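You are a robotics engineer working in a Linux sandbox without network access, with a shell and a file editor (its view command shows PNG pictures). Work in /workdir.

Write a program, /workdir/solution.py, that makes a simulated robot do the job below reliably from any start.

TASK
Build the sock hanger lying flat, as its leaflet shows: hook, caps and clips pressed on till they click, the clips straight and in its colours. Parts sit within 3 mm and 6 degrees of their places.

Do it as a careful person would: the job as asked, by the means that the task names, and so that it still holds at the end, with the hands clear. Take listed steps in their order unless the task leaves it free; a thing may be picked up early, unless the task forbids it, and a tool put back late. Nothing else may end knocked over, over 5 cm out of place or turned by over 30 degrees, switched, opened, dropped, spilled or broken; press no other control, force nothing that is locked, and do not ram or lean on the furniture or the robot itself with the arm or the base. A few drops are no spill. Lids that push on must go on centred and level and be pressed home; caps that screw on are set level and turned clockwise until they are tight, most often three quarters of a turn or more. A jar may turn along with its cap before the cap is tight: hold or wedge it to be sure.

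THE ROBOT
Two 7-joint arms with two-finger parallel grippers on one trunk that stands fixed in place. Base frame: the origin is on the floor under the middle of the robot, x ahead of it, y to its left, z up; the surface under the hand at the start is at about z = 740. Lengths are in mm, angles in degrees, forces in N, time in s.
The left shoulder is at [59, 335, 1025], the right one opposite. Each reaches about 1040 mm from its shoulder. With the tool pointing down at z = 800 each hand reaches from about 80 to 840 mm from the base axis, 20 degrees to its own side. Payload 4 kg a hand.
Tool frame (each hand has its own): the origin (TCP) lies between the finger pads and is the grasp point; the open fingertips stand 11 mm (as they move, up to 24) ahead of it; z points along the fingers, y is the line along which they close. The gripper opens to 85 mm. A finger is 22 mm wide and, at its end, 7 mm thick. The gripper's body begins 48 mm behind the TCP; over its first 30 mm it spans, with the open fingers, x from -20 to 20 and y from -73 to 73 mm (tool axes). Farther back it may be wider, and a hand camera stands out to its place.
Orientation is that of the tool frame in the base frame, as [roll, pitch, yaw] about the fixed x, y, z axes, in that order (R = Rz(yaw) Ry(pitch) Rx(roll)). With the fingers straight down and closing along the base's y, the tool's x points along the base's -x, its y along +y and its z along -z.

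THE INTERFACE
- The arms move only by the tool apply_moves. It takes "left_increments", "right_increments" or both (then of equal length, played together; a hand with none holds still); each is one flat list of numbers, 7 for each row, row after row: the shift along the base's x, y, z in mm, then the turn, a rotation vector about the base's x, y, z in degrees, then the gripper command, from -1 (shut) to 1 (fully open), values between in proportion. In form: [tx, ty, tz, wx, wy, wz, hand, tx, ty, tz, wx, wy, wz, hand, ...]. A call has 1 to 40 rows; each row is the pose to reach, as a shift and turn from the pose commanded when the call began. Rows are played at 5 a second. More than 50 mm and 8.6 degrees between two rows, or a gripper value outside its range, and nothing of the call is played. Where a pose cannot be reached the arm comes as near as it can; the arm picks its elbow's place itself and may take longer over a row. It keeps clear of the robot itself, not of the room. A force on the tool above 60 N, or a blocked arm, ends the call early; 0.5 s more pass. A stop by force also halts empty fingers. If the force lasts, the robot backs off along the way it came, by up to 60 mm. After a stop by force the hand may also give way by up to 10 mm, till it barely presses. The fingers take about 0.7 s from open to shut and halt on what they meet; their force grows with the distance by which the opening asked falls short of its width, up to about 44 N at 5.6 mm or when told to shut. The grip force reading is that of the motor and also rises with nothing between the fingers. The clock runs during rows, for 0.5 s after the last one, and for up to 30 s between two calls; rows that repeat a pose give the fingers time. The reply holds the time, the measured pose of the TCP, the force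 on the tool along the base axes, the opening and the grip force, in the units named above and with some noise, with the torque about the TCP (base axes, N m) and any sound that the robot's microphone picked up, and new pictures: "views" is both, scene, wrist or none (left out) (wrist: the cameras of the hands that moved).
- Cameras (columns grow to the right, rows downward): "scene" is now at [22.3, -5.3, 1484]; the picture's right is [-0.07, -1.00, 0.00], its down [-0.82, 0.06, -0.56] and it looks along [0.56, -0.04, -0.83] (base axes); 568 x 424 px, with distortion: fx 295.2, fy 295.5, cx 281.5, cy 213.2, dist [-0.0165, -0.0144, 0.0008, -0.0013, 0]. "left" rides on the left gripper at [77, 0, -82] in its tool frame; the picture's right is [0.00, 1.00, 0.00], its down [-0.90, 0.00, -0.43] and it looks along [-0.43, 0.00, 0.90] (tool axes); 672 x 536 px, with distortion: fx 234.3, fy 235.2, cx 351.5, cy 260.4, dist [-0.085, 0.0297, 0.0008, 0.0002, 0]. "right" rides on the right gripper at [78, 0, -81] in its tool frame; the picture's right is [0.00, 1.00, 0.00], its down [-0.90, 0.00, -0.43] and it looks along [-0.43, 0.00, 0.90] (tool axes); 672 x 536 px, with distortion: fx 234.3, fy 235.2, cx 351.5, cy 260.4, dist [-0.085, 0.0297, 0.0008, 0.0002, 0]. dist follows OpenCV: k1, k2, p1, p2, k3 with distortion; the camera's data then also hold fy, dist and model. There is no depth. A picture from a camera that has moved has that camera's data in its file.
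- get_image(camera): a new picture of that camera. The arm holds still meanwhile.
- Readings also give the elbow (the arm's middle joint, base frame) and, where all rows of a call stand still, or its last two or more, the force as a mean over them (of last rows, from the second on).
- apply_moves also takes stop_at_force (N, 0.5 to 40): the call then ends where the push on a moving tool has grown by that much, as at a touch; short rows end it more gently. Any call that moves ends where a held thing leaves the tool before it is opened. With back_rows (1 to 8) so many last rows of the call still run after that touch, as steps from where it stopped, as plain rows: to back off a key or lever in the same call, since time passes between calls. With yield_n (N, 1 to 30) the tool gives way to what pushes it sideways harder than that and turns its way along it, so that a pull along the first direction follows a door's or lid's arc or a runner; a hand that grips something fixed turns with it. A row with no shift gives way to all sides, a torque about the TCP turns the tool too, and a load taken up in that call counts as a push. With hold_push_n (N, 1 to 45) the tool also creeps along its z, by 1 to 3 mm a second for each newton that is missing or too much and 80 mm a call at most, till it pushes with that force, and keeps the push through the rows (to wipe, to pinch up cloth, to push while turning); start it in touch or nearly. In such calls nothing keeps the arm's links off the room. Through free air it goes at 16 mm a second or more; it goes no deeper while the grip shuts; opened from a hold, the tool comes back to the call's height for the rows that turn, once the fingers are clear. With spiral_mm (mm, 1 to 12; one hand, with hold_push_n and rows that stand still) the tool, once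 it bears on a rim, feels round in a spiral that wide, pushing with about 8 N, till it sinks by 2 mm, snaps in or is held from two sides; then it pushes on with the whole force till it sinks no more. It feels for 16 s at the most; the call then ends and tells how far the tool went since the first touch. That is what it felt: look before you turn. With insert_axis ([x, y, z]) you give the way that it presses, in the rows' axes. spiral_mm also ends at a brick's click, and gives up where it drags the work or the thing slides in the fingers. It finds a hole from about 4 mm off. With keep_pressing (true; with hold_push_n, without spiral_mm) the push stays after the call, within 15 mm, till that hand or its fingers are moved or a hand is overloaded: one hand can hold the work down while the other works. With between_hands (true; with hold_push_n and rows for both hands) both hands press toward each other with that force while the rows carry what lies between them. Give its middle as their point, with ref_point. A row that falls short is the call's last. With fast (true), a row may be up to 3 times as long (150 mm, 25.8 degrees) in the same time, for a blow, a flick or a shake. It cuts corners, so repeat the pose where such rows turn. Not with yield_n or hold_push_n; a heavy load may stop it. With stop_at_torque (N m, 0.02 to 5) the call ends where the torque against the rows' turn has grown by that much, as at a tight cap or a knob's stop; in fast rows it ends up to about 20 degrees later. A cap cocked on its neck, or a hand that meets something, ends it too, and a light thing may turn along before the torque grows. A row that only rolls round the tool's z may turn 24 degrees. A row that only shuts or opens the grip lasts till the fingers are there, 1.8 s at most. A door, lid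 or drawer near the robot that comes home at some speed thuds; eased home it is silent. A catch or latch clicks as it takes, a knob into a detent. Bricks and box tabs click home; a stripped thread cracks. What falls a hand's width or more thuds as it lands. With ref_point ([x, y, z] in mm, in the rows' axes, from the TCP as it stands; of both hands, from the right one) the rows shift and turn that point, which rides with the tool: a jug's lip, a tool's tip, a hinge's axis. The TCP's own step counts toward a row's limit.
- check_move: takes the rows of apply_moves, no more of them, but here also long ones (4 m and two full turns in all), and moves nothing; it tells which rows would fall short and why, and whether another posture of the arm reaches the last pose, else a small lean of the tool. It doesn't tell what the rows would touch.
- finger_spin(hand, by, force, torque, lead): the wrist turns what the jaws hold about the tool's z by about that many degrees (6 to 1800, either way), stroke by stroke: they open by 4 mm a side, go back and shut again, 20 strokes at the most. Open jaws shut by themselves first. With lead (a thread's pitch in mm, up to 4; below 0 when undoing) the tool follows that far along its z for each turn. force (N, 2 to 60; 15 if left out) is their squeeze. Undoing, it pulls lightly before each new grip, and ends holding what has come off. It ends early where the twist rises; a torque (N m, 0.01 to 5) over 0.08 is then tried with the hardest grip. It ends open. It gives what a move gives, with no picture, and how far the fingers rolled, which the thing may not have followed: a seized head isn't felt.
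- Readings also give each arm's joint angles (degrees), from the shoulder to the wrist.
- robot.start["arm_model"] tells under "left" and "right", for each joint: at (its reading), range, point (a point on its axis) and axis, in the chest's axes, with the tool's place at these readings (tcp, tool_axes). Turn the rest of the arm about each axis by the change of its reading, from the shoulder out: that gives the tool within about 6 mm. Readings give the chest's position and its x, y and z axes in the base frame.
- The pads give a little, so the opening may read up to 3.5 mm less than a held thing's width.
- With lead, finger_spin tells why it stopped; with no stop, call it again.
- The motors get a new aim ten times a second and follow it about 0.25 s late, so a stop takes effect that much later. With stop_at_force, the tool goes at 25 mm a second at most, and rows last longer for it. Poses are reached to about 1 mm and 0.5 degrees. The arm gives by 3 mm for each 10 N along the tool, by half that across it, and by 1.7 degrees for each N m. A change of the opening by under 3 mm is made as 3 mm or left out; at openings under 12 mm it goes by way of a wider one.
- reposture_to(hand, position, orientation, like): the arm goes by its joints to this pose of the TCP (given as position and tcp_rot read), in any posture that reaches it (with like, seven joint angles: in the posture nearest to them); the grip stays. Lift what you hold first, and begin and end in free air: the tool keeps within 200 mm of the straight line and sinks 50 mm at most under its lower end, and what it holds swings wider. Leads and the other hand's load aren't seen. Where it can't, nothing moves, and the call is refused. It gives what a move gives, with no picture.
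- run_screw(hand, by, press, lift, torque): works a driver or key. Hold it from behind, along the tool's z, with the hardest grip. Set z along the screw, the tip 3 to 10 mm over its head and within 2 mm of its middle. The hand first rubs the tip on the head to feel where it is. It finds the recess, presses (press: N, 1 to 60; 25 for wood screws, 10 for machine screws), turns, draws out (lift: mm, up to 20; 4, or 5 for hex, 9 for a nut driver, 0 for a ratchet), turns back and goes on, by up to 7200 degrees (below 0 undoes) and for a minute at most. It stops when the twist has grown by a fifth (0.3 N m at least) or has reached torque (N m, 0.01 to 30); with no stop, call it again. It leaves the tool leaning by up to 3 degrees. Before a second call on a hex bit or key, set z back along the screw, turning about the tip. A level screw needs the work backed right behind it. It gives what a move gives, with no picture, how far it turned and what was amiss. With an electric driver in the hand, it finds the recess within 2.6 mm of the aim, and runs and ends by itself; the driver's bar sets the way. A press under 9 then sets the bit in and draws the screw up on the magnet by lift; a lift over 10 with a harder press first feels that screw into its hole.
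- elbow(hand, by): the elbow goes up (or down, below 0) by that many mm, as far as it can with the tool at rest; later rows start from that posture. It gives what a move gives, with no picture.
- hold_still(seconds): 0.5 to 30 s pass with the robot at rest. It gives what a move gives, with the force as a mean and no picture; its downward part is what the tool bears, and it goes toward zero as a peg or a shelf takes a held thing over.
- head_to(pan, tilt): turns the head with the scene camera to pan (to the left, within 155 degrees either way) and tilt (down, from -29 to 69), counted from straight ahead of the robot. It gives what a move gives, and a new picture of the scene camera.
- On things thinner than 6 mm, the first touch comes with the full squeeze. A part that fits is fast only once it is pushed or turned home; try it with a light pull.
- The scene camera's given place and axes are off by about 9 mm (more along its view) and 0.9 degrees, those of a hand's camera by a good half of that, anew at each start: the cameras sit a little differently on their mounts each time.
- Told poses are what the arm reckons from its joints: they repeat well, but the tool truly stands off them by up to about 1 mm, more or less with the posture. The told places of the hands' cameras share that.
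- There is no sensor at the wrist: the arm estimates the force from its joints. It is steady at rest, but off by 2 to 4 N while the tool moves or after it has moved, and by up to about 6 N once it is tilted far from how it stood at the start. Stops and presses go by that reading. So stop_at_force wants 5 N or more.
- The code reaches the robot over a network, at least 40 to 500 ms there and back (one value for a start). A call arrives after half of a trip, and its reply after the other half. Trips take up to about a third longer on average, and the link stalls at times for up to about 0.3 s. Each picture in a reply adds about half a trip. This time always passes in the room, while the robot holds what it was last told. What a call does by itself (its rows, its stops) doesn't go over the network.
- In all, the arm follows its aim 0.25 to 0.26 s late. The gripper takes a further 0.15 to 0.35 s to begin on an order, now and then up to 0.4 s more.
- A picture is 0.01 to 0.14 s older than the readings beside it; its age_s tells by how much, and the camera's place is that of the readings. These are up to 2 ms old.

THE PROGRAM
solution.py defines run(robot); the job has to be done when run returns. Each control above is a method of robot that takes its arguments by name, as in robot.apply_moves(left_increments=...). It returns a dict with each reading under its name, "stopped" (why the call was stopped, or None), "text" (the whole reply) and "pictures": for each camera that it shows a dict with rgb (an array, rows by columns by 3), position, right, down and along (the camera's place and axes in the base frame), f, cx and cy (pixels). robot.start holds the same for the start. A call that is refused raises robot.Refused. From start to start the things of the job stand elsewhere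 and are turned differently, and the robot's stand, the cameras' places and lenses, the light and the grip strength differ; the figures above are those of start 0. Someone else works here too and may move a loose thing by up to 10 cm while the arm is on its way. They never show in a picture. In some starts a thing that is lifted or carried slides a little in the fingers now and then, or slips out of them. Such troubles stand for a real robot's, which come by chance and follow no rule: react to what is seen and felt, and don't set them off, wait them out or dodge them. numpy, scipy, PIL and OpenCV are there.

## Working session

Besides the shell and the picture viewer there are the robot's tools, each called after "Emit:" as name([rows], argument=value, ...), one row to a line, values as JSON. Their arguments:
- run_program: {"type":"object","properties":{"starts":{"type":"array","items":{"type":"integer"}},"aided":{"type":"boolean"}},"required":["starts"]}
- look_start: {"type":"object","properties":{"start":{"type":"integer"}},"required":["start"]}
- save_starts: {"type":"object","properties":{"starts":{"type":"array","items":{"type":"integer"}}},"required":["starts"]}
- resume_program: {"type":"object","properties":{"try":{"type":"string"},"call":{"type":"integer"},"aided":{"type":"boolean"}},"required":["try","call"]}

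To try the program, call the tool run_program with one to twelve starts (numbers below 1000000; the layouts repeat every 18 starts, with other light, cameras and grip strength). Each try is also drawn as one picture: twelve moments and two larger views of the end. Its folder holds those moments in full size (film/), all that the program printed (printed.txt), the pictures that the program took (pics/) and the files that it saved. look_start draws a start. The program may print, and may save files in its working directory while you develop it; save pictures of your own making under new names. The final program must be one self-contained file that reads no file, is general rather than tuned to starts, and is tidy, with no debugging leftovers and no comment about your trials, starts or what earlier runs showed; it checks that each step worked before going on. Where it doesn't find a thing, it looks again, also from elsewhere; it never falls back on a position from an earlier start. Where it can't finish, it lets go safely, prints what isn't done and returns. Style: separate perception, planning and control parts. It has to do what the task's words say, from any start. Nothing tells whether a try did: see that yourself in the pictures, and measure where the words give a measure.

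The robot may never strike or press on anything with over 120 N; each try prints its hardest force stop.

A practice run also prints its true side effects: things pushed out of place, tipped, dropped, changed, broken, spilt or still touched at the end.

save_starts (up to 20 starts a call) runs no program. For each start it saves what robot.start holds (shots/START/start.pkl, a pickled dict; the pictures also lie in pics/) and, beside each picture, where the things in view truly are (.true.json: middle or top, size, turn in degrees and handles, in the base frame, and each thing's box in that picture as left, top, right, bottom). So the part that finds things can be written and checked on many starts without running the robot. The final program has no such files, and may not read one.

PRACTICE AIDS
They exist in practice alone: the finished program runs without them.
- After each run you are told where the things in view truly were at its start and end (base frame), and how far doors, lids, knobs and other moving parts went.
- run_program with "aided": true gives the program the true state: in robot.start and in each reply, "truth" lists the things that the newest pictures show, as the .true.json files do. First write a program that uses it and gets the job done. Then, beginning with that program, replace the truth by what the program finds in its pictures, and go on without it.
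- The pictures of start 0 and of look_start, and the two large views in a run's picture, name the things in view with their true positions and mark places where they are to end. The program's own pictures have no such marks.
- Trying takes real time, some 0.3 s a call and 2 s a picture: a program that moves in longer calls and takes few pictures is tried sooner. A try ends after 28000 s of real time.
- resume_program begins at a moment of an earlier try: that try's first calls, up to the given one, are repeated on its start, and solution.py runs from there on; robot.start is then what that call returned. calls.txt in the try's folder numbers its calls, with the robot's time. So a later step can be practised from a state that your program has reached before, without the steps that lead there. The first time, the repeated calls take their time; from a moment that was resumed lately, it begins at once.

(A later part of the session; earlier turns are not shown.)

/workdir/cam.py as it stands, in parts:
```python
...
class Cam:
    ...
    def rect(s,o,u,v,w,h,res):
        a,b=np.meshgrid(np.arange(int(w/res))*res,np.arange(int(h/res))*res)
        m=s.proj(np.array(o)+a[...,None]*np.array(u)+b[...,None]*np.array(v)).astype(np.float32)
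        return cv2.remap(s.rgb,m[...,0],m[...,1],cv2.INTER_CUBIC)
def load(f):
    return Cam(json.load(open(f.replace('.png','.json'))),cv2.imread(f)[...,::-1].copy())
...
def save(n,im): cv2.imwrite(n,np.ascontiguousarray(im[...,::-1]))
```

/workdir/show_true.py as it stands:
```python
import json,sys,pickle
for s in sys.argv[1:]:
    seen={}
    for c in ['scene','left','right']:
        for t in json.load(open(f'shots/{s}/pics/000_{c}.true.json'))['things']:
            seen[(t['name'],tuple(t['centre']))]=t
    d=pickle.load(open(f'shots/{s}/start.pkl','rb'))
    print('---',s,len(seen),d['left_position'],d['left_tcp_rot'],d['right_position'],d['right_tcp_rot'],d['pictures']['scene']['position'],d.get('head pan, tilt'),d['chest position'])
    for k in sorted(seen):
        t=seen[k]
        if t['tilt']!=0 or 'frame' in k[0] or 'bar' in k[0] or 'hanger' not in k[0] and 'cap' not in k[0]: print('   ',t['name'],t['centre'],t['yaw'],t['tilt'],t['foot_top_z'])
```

View /workdir/v/a.png

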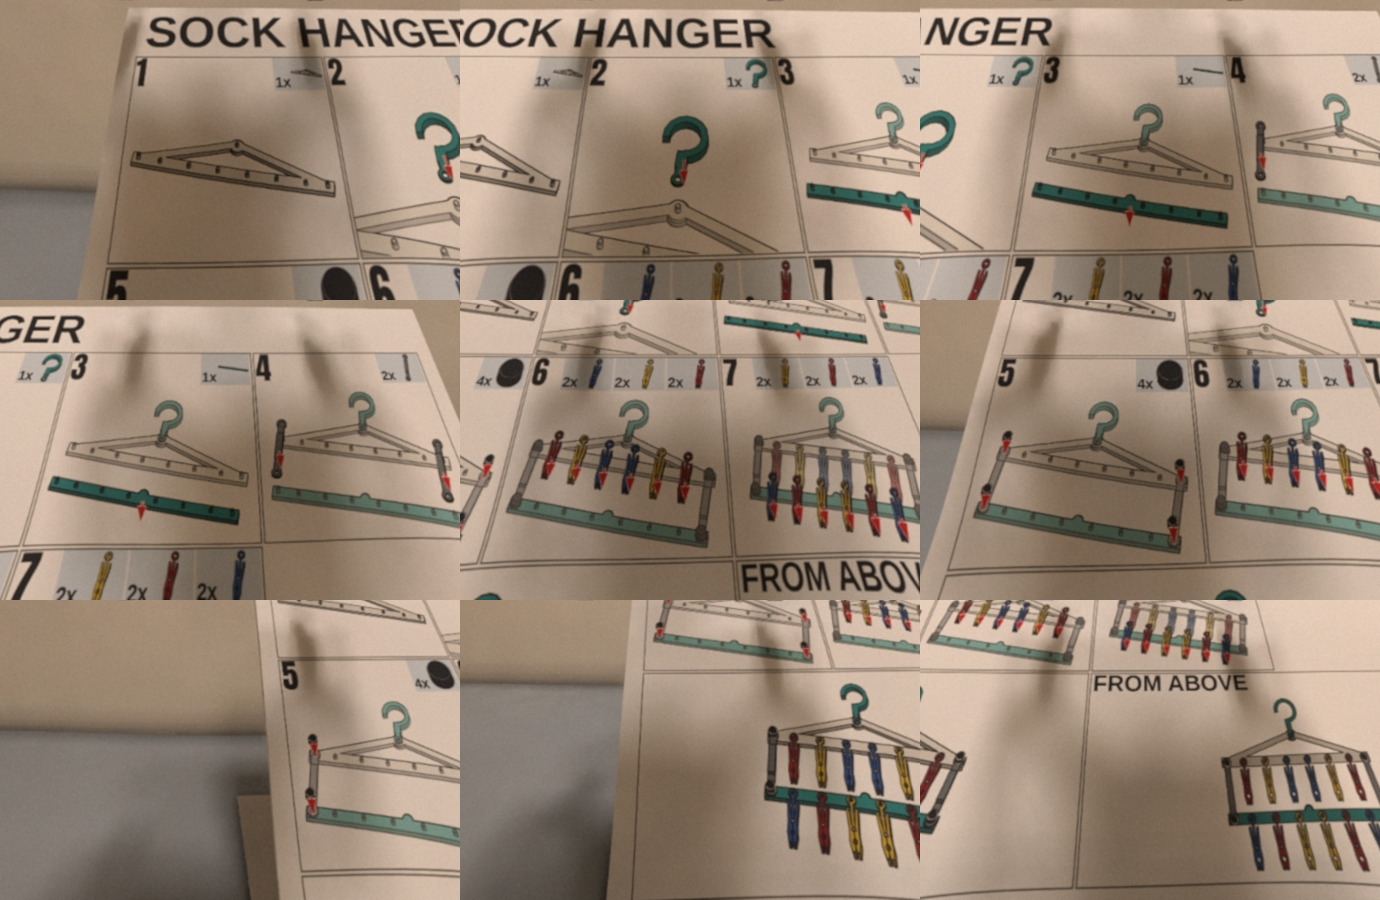

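View /workdir/runs/003_start0/film.png

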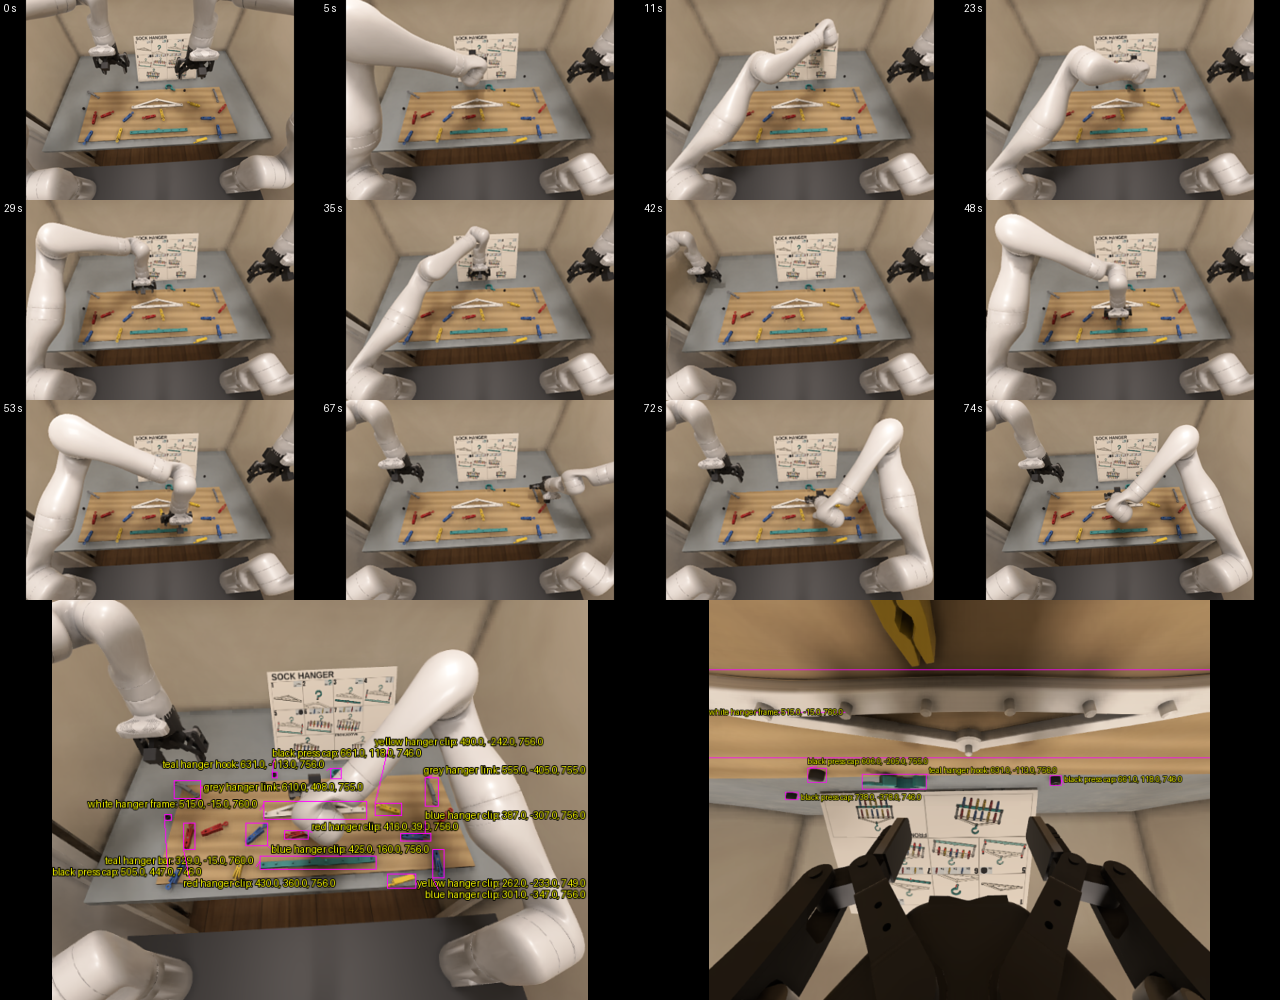

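```bash
cd /workdir; python3 -c "
from cam import *
ims=[]
for n in ['fmid','fl','hook','clip2','bmid','bl','side','link2','link3','clip3','fr2','fm2']:
    d=pickle.load(open('runs/003_start0/%s.pkl'%n,'rb'))['pictures']
    c=Cam(list(d.values())[0]); print(n,c.p)
    ims.append(c.rgb[::-1,::-1][216:,40:620])
save('v/a.png',np.vstack([np.hstack(ims[i:i+3]) for i in(0,3,6,9)]))
"
```

```text
fmid [498.6  59.6 881.1]
fl [473.1 174.5 881.6]
hook [603.1 -38.4 881.9]
clip2 [398.4  38.9 879.5]
bmid [310.8 -14.7 879.3]
bl [311.6 100.4 879.3]
side [ 243.9 -232.7  880.8]
link2 [ 537.6 -405.3  880.1]
link3 [ 457.9 -404.   839.2]
clip3 [ 410.3 -374.4  837.8]
fr2 [ 389.8 -130.5  822.4]
fm2 [419.4 -15.7 822.6]
```

View /workdir/v/a.png

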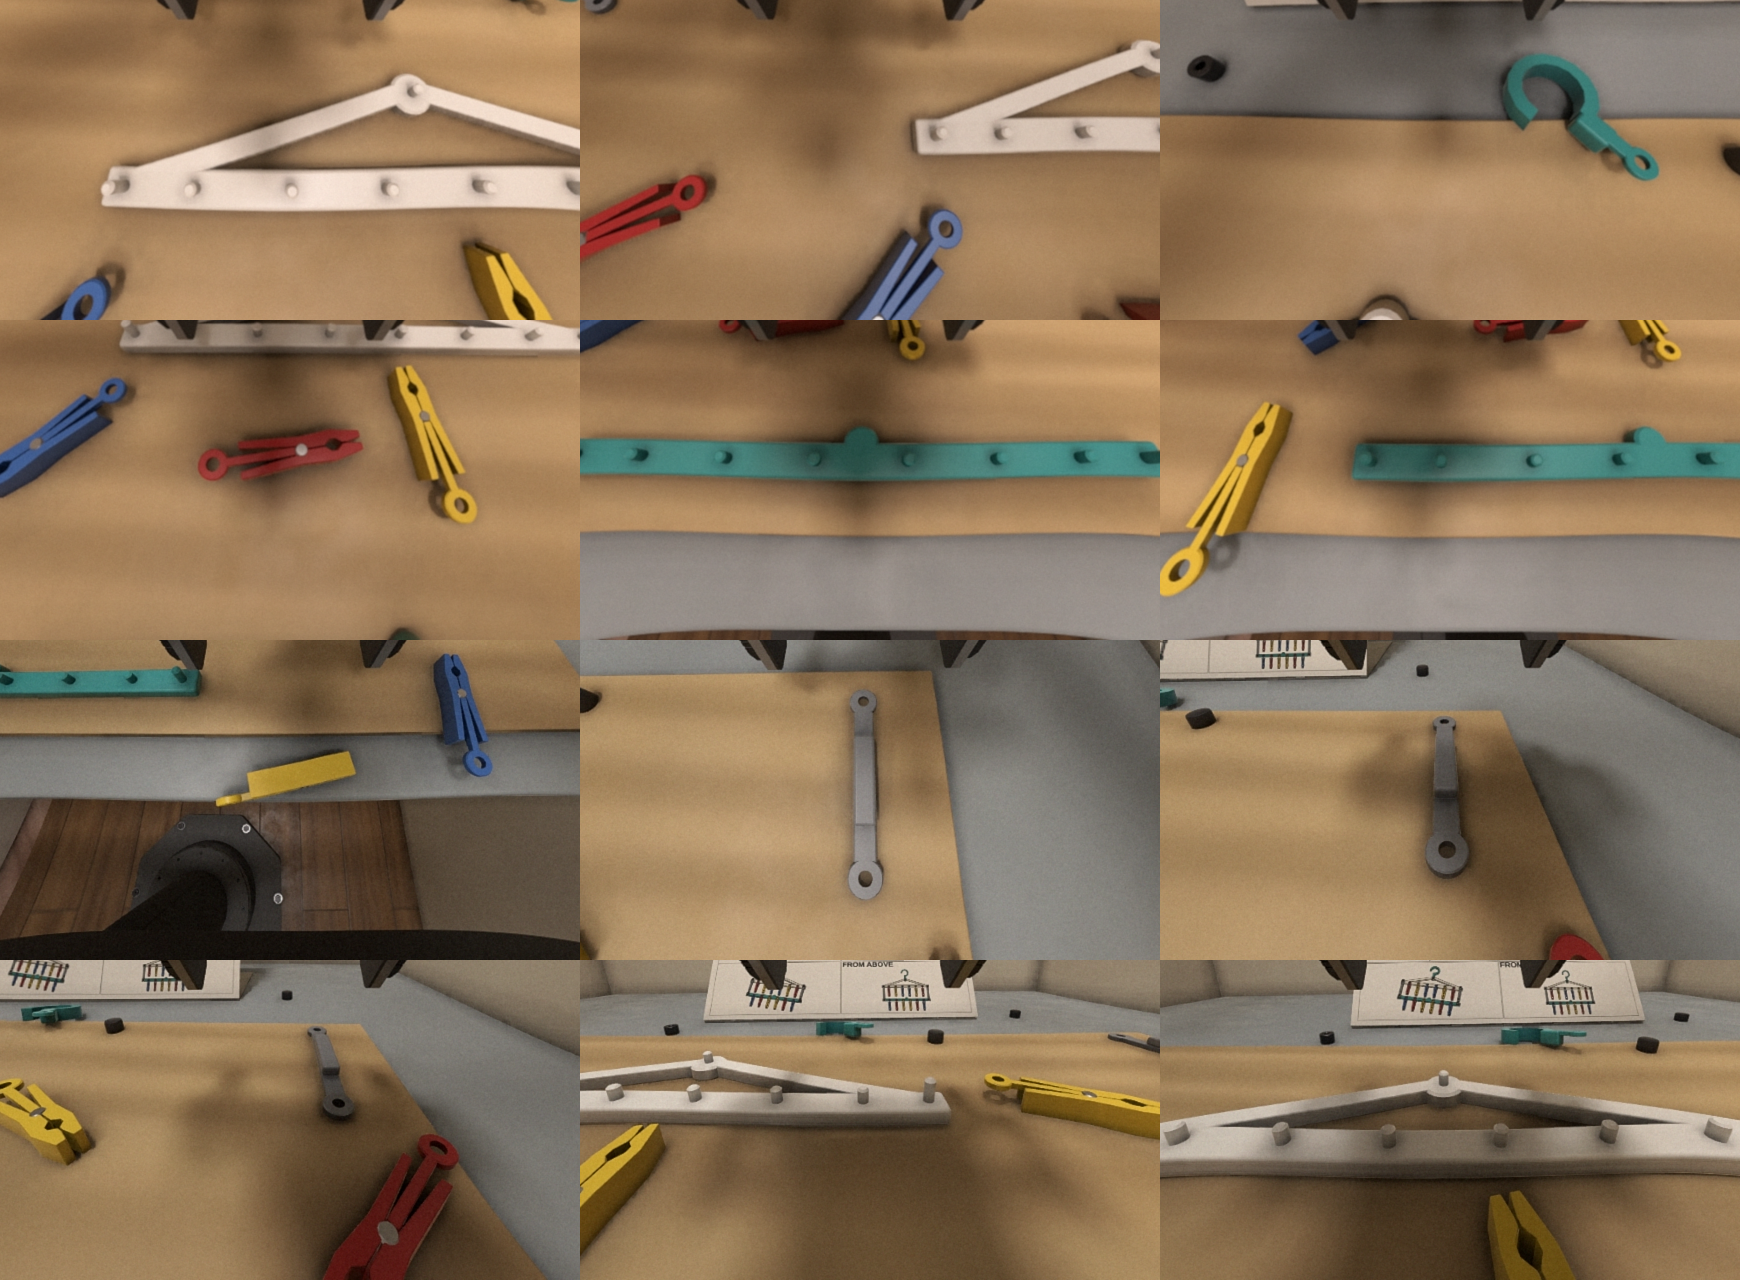

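```bash
cd /workdir; cat > ortho.py <<'E'
from cam import *
def pk(f):
    d=pickle.load(open(f,'rb'))['pictures']; return Cam(list(d.values())[0])
def ortho(c,x,y,z,yaw,w,h,res=0.2,grid=10):
    # picture right = part x, picture up = part y
    a=np.radians(yaw); u=np.array([np.cos(a),np.sin(a),0]); v=np.array([np.sin(a),-np.cos(a),0])
    im=c.rect(np.array([x,y,z])-u*w/2-v*h/2,u,v,w,h,res).copy()
    for i in np.arange(-(w//2//grid)*grid,w/2,grid):
        for j in np.arange(-(h//2//grid)*grid,h/2,grid):
            p=(int((i+w/2)/res),int((j+h/2)/res)); cv2.drawMarker(im,p,(0,255,0) if i==0 or j==0 else (0,0,0),cv2.MARKER_CROSS,5,1)
    return im
E
python3 -c "
from ortho import *
d='runs/003_start0/'
a=ortho(pk(d+'fmid.pkl'),515,-15,759,-90,340,90,0.2)
b=ortho(pk(d+'bmid.pkl'),329,-15,759,-90,340,50,0.2)
c=ortho(pk(d+'clip2.pkl'),416,39,763,100,100,70,0.2)
e=ortho(pk(d+'link2.pkl'),555,-405,753,0,140,70,0.2)
f=ortho(pk(d+'hook.pkl'),631,-113,763,37,100,70,0.2)
save('v/a.png',np.vstack([a,b,np.hstack([c,e,f])]))
"
```

```text
(no output)
```

View /workdir/v/a.png

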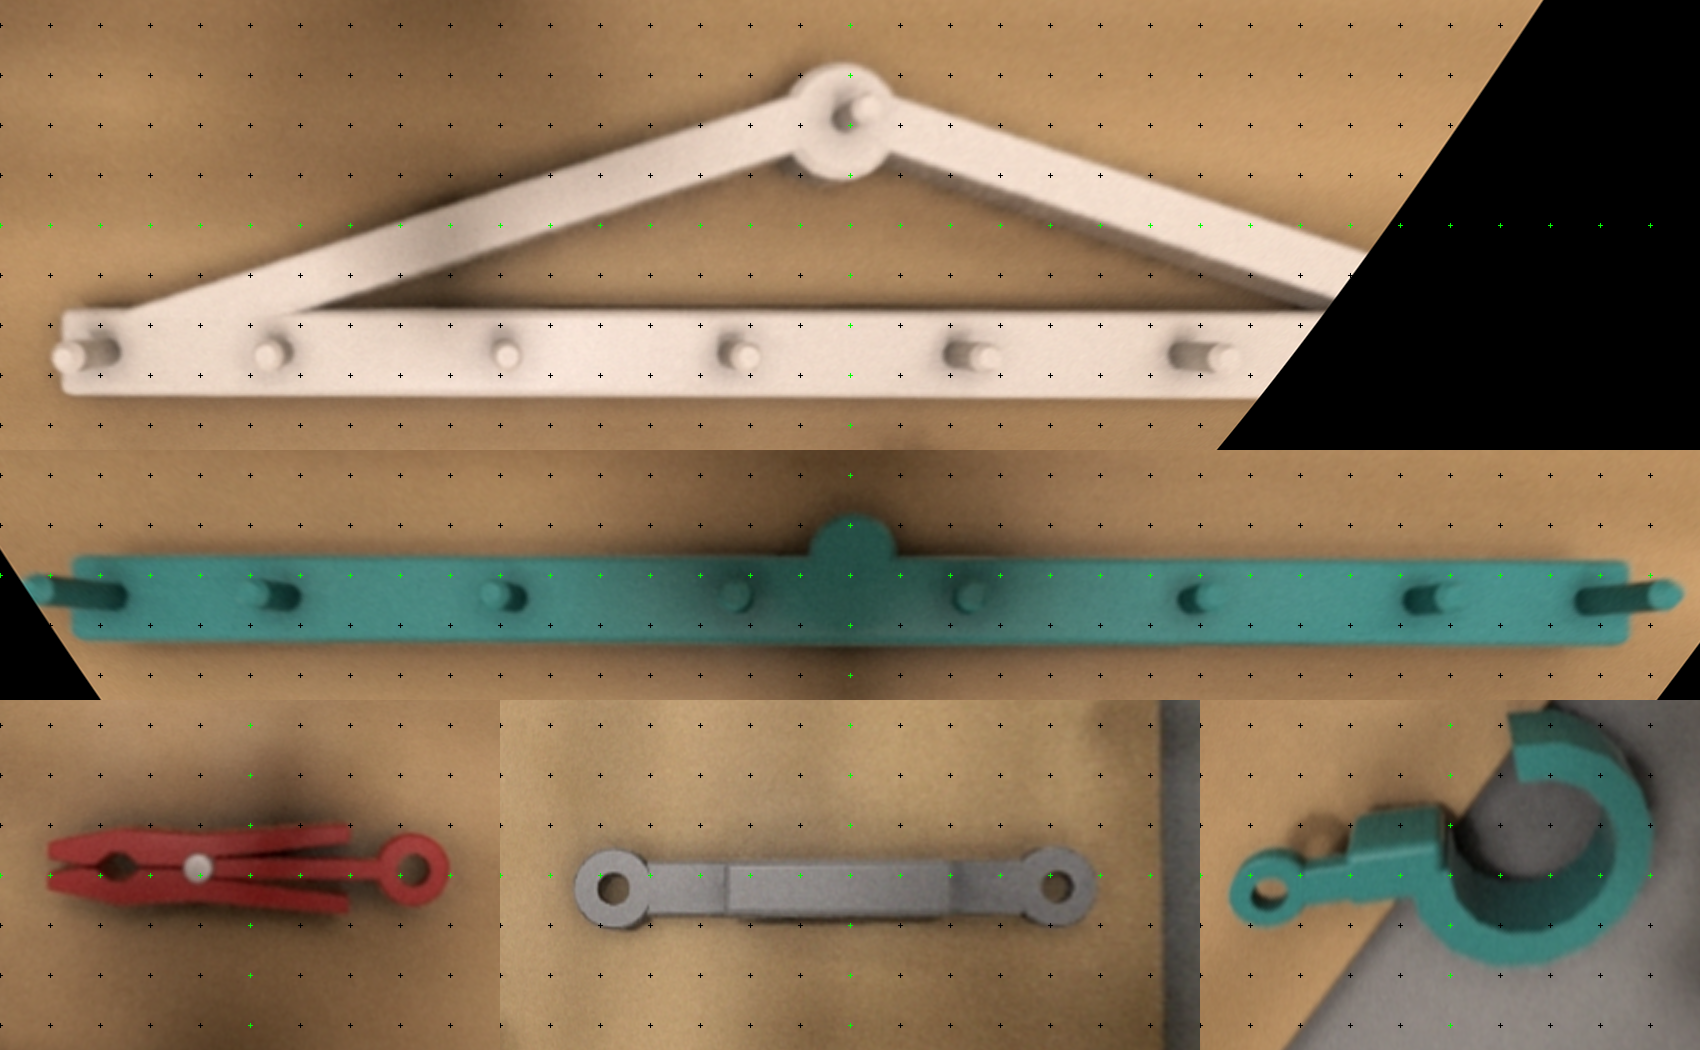

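Emit:
save_starts(starts=[18,22,24,41])

```text
shots/18: start.pkl, pics/000_scene.true.json, pics/000_right.true.json, pics/000_left.true.json
shots/22: start.pkl, pics/000_scene.true.json, pics/000_right.true.json, pics/000_left.true.json
shots/24: start.pkl, pics/000_scene.true.json, pics/000_right.true.json, pics/000_left.true.json
shots/41: start.pkl, pics/000_scene.true.json, pics/000_right.true.json, pics/000_left.true.json
```

```bash
cd /workdir; python3 show_true.py 18 22 24 41; python3 -c "
from ortho import *
ims=[]
for s in (0,18,3,11,15,6):
    c=load(f'shots/{s}/pics/000_scene.png')
    im=c.rect([1400,900,745],[0,-1,0],[-1,0,0],1800,1400,3).copy()
    for x in range(0,1401,200):
        for y in range(-800,801,200):
            cv2.drawMarker(im,(int((900-y)/3),int((1400-x)/3)),(0,255,0) if y==0 or x==0 else (255,0,255),cv2.MARKER_CROSS,5,1)
    ims.append(im)
save('v/a.png',np.vstack([np.hstack(ims[:3]),np.hstack(ims[3:])]))
"
```

```text
--- 18 16 [516.4, 168.7, 996.1] [180.0, 0.0, 180.0] [471.6, -270.6, 1073.7] [-180.0, 0.1, 180.0] [ 156.    -3.6 1849.1] None [0.2, -0.0, 1024.5]
    black press cap [505.0, 447.0, 746.0] 147.0 180 [740.0, 752.0]
    black press cap [661.0, 118.0, 746.0] -161.0 180 [740.0, 752.0]
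    teal hanger bar [329.0, -15.0, 760.0] -90.0 0 [749.0, 772.0]
    teal hanger hook [631.0, -113.0, 756.0] -53.0 14 [738.0, 774.0]
    white hanger frame [515.0, -15.0, 760.0] -90.0 0 [749.0, 772.0]
    yellow hanger clip [262.0, -233.0, 749.0] -78.0 90 [738.0, 759.0]
--- 22 16 [440.3, 129.9, 1051.4] [179.9, 0.0, 179.9] [440.1, -318.9, 1090.5] [-180.0, 0.0, 180.0] [  30.7   -9.6 1495.1] [-6.3, 48.1] [-0.2, -0.0, 1024.7]
    black press cap [759.0, -277.0, 746.0] 106.0 180 [740.0, 752.0]
    grey hanger link [772.0, 266.0, 751.0] 69.0 5 [740.0, 763.0]
    grey hanger link [774.0, -408.0, 751.0] 144.0 7 [740.0, 763.0]
    teal hanger bar [411.0, -45.0, 760.0] -104.0 0 [749.0, 772.0]
    white hanger frame [617.0, -57.0, 760.0] -89.0 0 [749.0, 772.0]
--- 24 16 [513.9, 177.3, 1008.4] [-180.0, 0.0, -179.9] [465.4, -280.5, 1079.1] [-180.0, 0.1, 180.0] [ 420.9  184.6 1819.5] None [0.1, 0.1, 1024.9]
    black press cap [842.0, -46.0, 748.0] -92.0 90 [736.0, 759.0]
    teal hanger bar [459.0, -10.0, 753.0] -91.0 90 [740.0, 767.0]
    white hanger frame [715.0, -65.0, 760.0] -90.0 0 [749.0, 772.0]
--- 41 16 [441.9, 124.9, 1047.0] [179.9, -0.1, 180.0] [416.0, -196.2, 1084.7] [-180.0, 0.0, 179.9] [ 449.5 -429.  1863.7] None [-0.1, 0.1, 1024.9]
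    grey hanger link [854.0, -494.0, 748.0] 1.0 111 [737.0, 759.0]
    teal hanger bar [529.0, -65.0, 760.0] -90.0 0 [749.0, 772.0]
    white hanger frame [715.0, -65.0, 760.0] -90.0 0 [749.0, 772.0]
```

View /workdir/v/a.png

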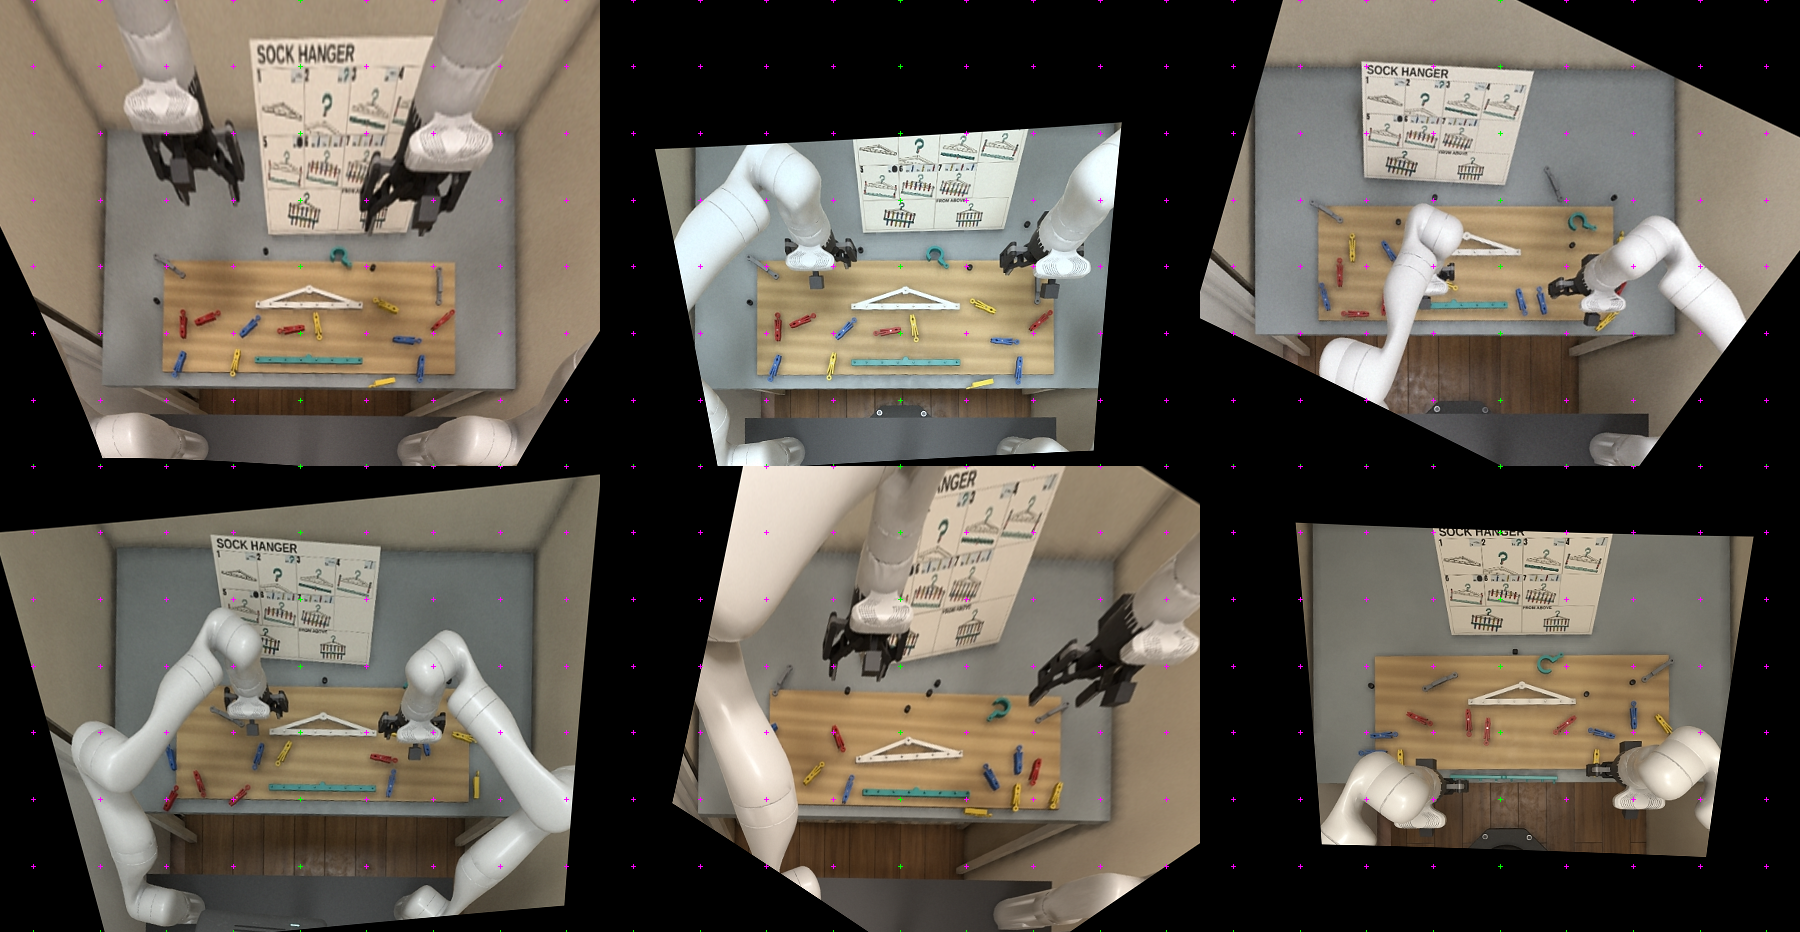

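```bash
cd /workdir; cat > base.py <<'E'
import numpy as np, cv2, pickle
from scipy.spatial.transform import Rotation as Rot
def rpy(a): return Rot.from_euler('xyz',a,degrees=True).as_matrix()
def rz(a): return rpy([0,0,a])
def ry(a): return rpy([0,a,0])
def rx(a): return rpy([a,0,0])
DOWN=rpy([180,0,0])
class A:
    def __init__(s,robot):
        s.r=robot; s.last=robot.start; s.log=[('start',{},robot.start)]
        s.g={h:robot.start[h+'_width']/42.5-1 for h in('left','right')}
    def call(s,name,**k):
        o=getattr(s.r,name)(**k); s.log.append((name,k,o))
        if 'left_position' in o: s.last=o
        return o
    def pose(s,h): return np.array(s.last[h+'_position']),rpy(s.last[h+'_tcp_rot'])
    def go(s,h,p=None,R=None,w=None,step=40,rs=8,hold=0,d=None,**k):
        p0,R0=s.pose(h)
        if d is not None: p=p0+np.array(d,float)
        p=p0 if p is None else np.array(p,float); R=R0 if R is None else R
        if w is not None: s.g[h]=w/42.5-1
        s.g[h]=float(np.clip(s.g[h],-1,1))
        d=p-p0; rv=Rot.from_matrix(R@R0.T).as_rotvec(degrees=True)
        n=int(max(1,np.ceil(np.linalg.norm(d)/step),np.ceil(np.linalg.norm(rv)/rs)))
        rows=[]
        for i in list(range(1,n+1))+[n]*hold: rows+=[*(d*i/n),*(rv*i/n),s.g[h]]
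        o=s.call('apply_moves',**{h+'_increments':[float(x) for x in rows]},**k)
        print(h[0],p.round(1),'at',o[h+'_position'],'F',o[h+'_contact_force'],'w',o[h+'_width'],'j',np.round(o[h+'_joint angles']).astype(int),'e',o[h+'_elbow'],o['stopped'] or '',[l for l in o['text'].split('\n') if not l.startswith(('left','right','chest','head','t:'))] or '')
        return o
    def pic(s,h,name=''):
        return s.call('get_image',camera=h,) if not s.log.append(('tag',name,None)) else None
    def save(s): pickle.dump(s.log,open('log.pkl','wb'))
def run(robot):
    a=A(robot)
    try: main(a)
    finally: a.save()
E
cat base.py > solution.py; cat >> solution.py <<'E'
def main(a):
    print(a.call('check_move',left_increments=[300,0,-200,0,0,0,1, 500,0,-250,0,0,0,1])['text'])
    for h,s in (('left',1),('right',-1)):
        a.go(h,[450,s*330,1000],rz(s*-90)@DOWN); a.go(h,R=DOWN)
    for h,s in (('left',1),('right',-1)):
        for p in ([600,300,850],[740,250,850],[650,0,850],[500,-150,850],[350,-100,850],[350,100,850],[330,300,850],[400,430,850],[600,450,850],[600,300,850],[500,100,850]):
            a.go(h,[p[0],s*p[1]-15,p[2]],DOWN)
        for yaw in (60,120,60,0,-60,-120,-60,0): a.go(h,R=rz(yaw)@DOWN)
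        # calibration views of the frame
        for yaw,pitch,roll,dist in ((0,0,0,100),(0,0,0,200),(90,0,0,150),(135*s,0,0,150),(60*s,0,0,100),(-30*s,0,0,150),(-90*s,0,0,150),(0,0,25,150),(0,0,-25,150),(0,-20,0,150),(0,25,0,150),(0,0,0,50)):
            R=rz(yaw)@ry(pitch)@rx(roll)@DOWN
            a.go(h,np.array([500,-15,759])-R@np.array([40,0,dist]),R); a.pic(h,'cal')
        a.go(h,[500,s*100,900],DOWN)
        for w in (85,60,40,30,22,16,10,0):
            a.go(h,w=w,hold=4); a.pic(h,'fing')
        a.go(h,[570,s*200,790],DOWN)
        a.go(h,d=[0,0,-30],stop_at_force=8,step=2)
        print(a.call('hold_still',seconds=0.5)[h+'_contact_force'])
        for i in range(3): a.go(h,d=[0,0,1],hold=2)
        a.go(h,d=[0,0,40])
        for d in ([.3,0,0],[.3,0,0],[-.3,0,0],[0,.5,0],[0,-.5,0],[0,0,.5],[0,0,-.5],[1,1,0],[-1,-1,0]): a.go(h,d=d)
        a.go(h,[450,s*330,1000],w=85)
E
```

```text
(no output)
```

Emit:
run_program(starts=[0])

```text
start 0: the program ran to its end; ended at 232 s after 159 calls; force stops 0; side effects: none; picture: runs/005_start0/film.png
truly, at the start (base frame, mm): white hanger frame middle [515.0, -15.0, 760.0], turned -90.0 degrees; teal hanger bar middle [329.0, -15.0, 760.0], turned -90.0 degrees; grey hanger link middle [610.0, 408.0, 755.0], turned -35.0 degrees; grey hanger link middle [555.0, -405.0, 755.0], turned -90.0 degrees; teal hanger hook middle [631.0, -113.0, 756.0], turned -53.0 degrees; black press cap middle [505.0, 447.0, 746.0], turned 147.0 degrees; black press cap middle [661.0, 118.0, 746.0], turned -161.0 degrees; black press cap middle [606.0, -205.0, 755.0], turned 31.0 degrees; black press cap middle [738.0, -378.0, 746.0], turned 84.0 degrees; red hanger clip middle [416.0, 39.0, 756.0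], turned 10.0 degrees; yellow hanger clip middle [262.0, -233.0, 749.0], turned -78.0 degrees; blue hanger clip middle [425.0, 160.0, 756.0], turned -135.0 degrees; blue hanger clip middle [387.0, -307.0, 756.0], turned 175.0 degrees; yellow hanger clip middle [490.0, -242.0, 756.0], turned -25.0 degrees; red hanger clip middle [430.0, 360.0, 756.0], turned -90.0 degrees; blue hanger clip middle [301.0, -347.0, 756.0], turned 85.0 degrees
truly, at the end (base frame, mm): white hanger frame middle [590.0, -15.0, 760.0], turned -81.0 degrees; teal hanger bar middle [330.0, -15.0, 760.0], turned -90.0 degrees; grey hanger link middle [610.0, 408.0, 755.0], turned -35.0 degrees; grey hanger link middle [555.0, -405.0, 755.0], turned -90.0 degrees; teal hanger hook middle [631.0, -113.0, 756.0], turned -53.0 degrees; black press cap middle [505.0, 447.0, 746.0], turned 147.0 degrees; black press cap middle [661.0, 118.0, 746.0], turned -161.0 degrees; black press cap middle [606.0, -205.0, 755.0], turned 31.0 degrees; red hanger clip middle [416.0, 39.0, 756.0], turned 10.0 degrees; yellow hanger clip middle [262.0, -233.0, 749.0], turned -78.0 degrees; blue hanger clip middle [425.0, 160.0, 756.0], turned -135.0 degrees; blue hanger clip middle [387.0, -307.0, 756.0], turned 175.0 degrees; yellow hanger clip middle [490.0, -242.0, 756.0], turned -25.0 degrees; red hanger clip middle [430.0, 360.0, 756.0], turned -90.0 degrees; blue hanger clip middle [301.0, -347.0, 756.0], turned 85.0 degrees; red hanger clip middle [449.0, 286.0, 756.0], turned -157.0 degrees
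790.0] F [-2.5, 1.7, 2.2] w 0.0 j [-16  62 -59  87  56  65 -55] e [412.1, -440.0, 1228.0]  
r [ 571.1 -200.7  760. ] at [570.6, -199.7, 772.9] F [-0.6, 1.8, 1.6] w 0.0 j [-15  63 -58  87  57  63 -56] e [417.0, -436.1, 1221.0] stopped in row 12 (right hand): the force on the tool changed by as much as was asked; the commanded pose now lies on the row's line, as far along as the tool got ["stopped in row 12 (right hand): the force on the tool changed by as much as was asked; the commanded pose now lies on the row's line, as far along as the tool got"]
[-0.1, 1.9, 1.1]
r [ 570.7 -199.8  773.9] at [570.7, -199.9, 774.0] F [-0.7, 1.9, -0.3] w 0.0 j [-15  63 -58  87  57  63 -56] e [417.1, -436.1, 1222.1]  
r [ 570.7 -199.9  775. ] at [570.8, -199.9, 774.8] F [-0.9, 2.0, -0.8] w 0.0 j [-15  63 -58  87  57  63 -56] e [416.0, -436.1, 1222.0]  
r [ 570.8 -199.9  775.8] at [570.9, -199.9, 775.9] F [-1.0, 1.8, -1.0] w 0.0 j [-15  63 -58  87  57  63 -56] e [415.9, -435.9, 1223.1]  
r [ 570.9 -199.9  815.9] at [570.9, -199.7, 815.8] F [-2.5, -0.6, -1.5] w 0.0 j [-16  59 -60  86  54  66 -54] e [402.0, -436.0, 1246.0]  
r [ 571.2 -199.7  815.8] at [570.9, -199.6, 815.4] F [-2.4, -0.5, -1.2] w 0.0 j [-16  59 -59  86  54  66 -54] e [402.0, -436.0, 1244.9]  
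r [ 571.2 -199.6  815.4] at [570.9, -199.6, 815.4] F [-2.4, -0.6, -1.3] w 0.0 j [-16  59 -59  86  54  66 -54] e [402.0, -436.0, 1244.9]  
r [ 570.6 -199.6  815.4] at [570.9, -199.6, 815.4] F [-2.4, -0.6, -1.2] w 0.0 j [-16  59 -59  86  54  66 -54] e [402.0, -436.0, 1244.9]  
r [ 570.9 -199.1  815.4] at [570.9, -199.6, 815.4] F [-2.4, -0.6, -1.2] w 0.0 j [-16  59 -59  86  54  66 -54] e [402.0, -436.0, 1244.9]  
r [ 570.9 -200.1  815.4] at [570.9, -199.6, 815.4] F [-2.4, -0.6, -1.2] w 0.0 j [-16  59 -59  86  54  66 -54] e [402.0, -436.0, 1244.9]  
r [ 570.9 -199.6  815.9] at [570.9, -199.8, 816.3] F [-2.5, -0.3, -1.5] w 0.0 j [-16  59 -60  86  53  67 -54] e [402.0, -436.1, 1246.0]  
r [ 570.9 -199.8  815.8] at [570.9, -199.7, 815.4] F [-2.6, -0.3, -0.6] w 0.0 j [-16  59 -59  86  54  66 -54] e [402.0, -435.9, 1244.9]  
r [ 571.9 -198.7  815.4] at [571.6, -198.7, 815.3] F [-2.4, -1.6, -0.6] w 0.0 j [-16  59 -59  86  53  67 -53] e [402.9, -435.2, 1244.8]  
r [ 570.6 -199.7  815.3] at [570.9, -199.7, 815.4] F [-2.2, -1.1, -0.8] w 0.0 j [-16  59 -59  86  53  66 -53] e [402.1, -435.9, 1246.0]  
r [ 450. -330. 1000.] at [449.9, -329.7, 1000.6] F [-0.2, 1.5, -1.6] w 84.8 j [-50  37 -82  98  37  79 -38] e [209.1, -526.0, 1365.7]
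```

```bash
cd /workdir; cut -c1-210 runs/004_start0/printed.txt | head -75
```

```text
cut: runs/004_start0/printed.txt: No such file or directory
```

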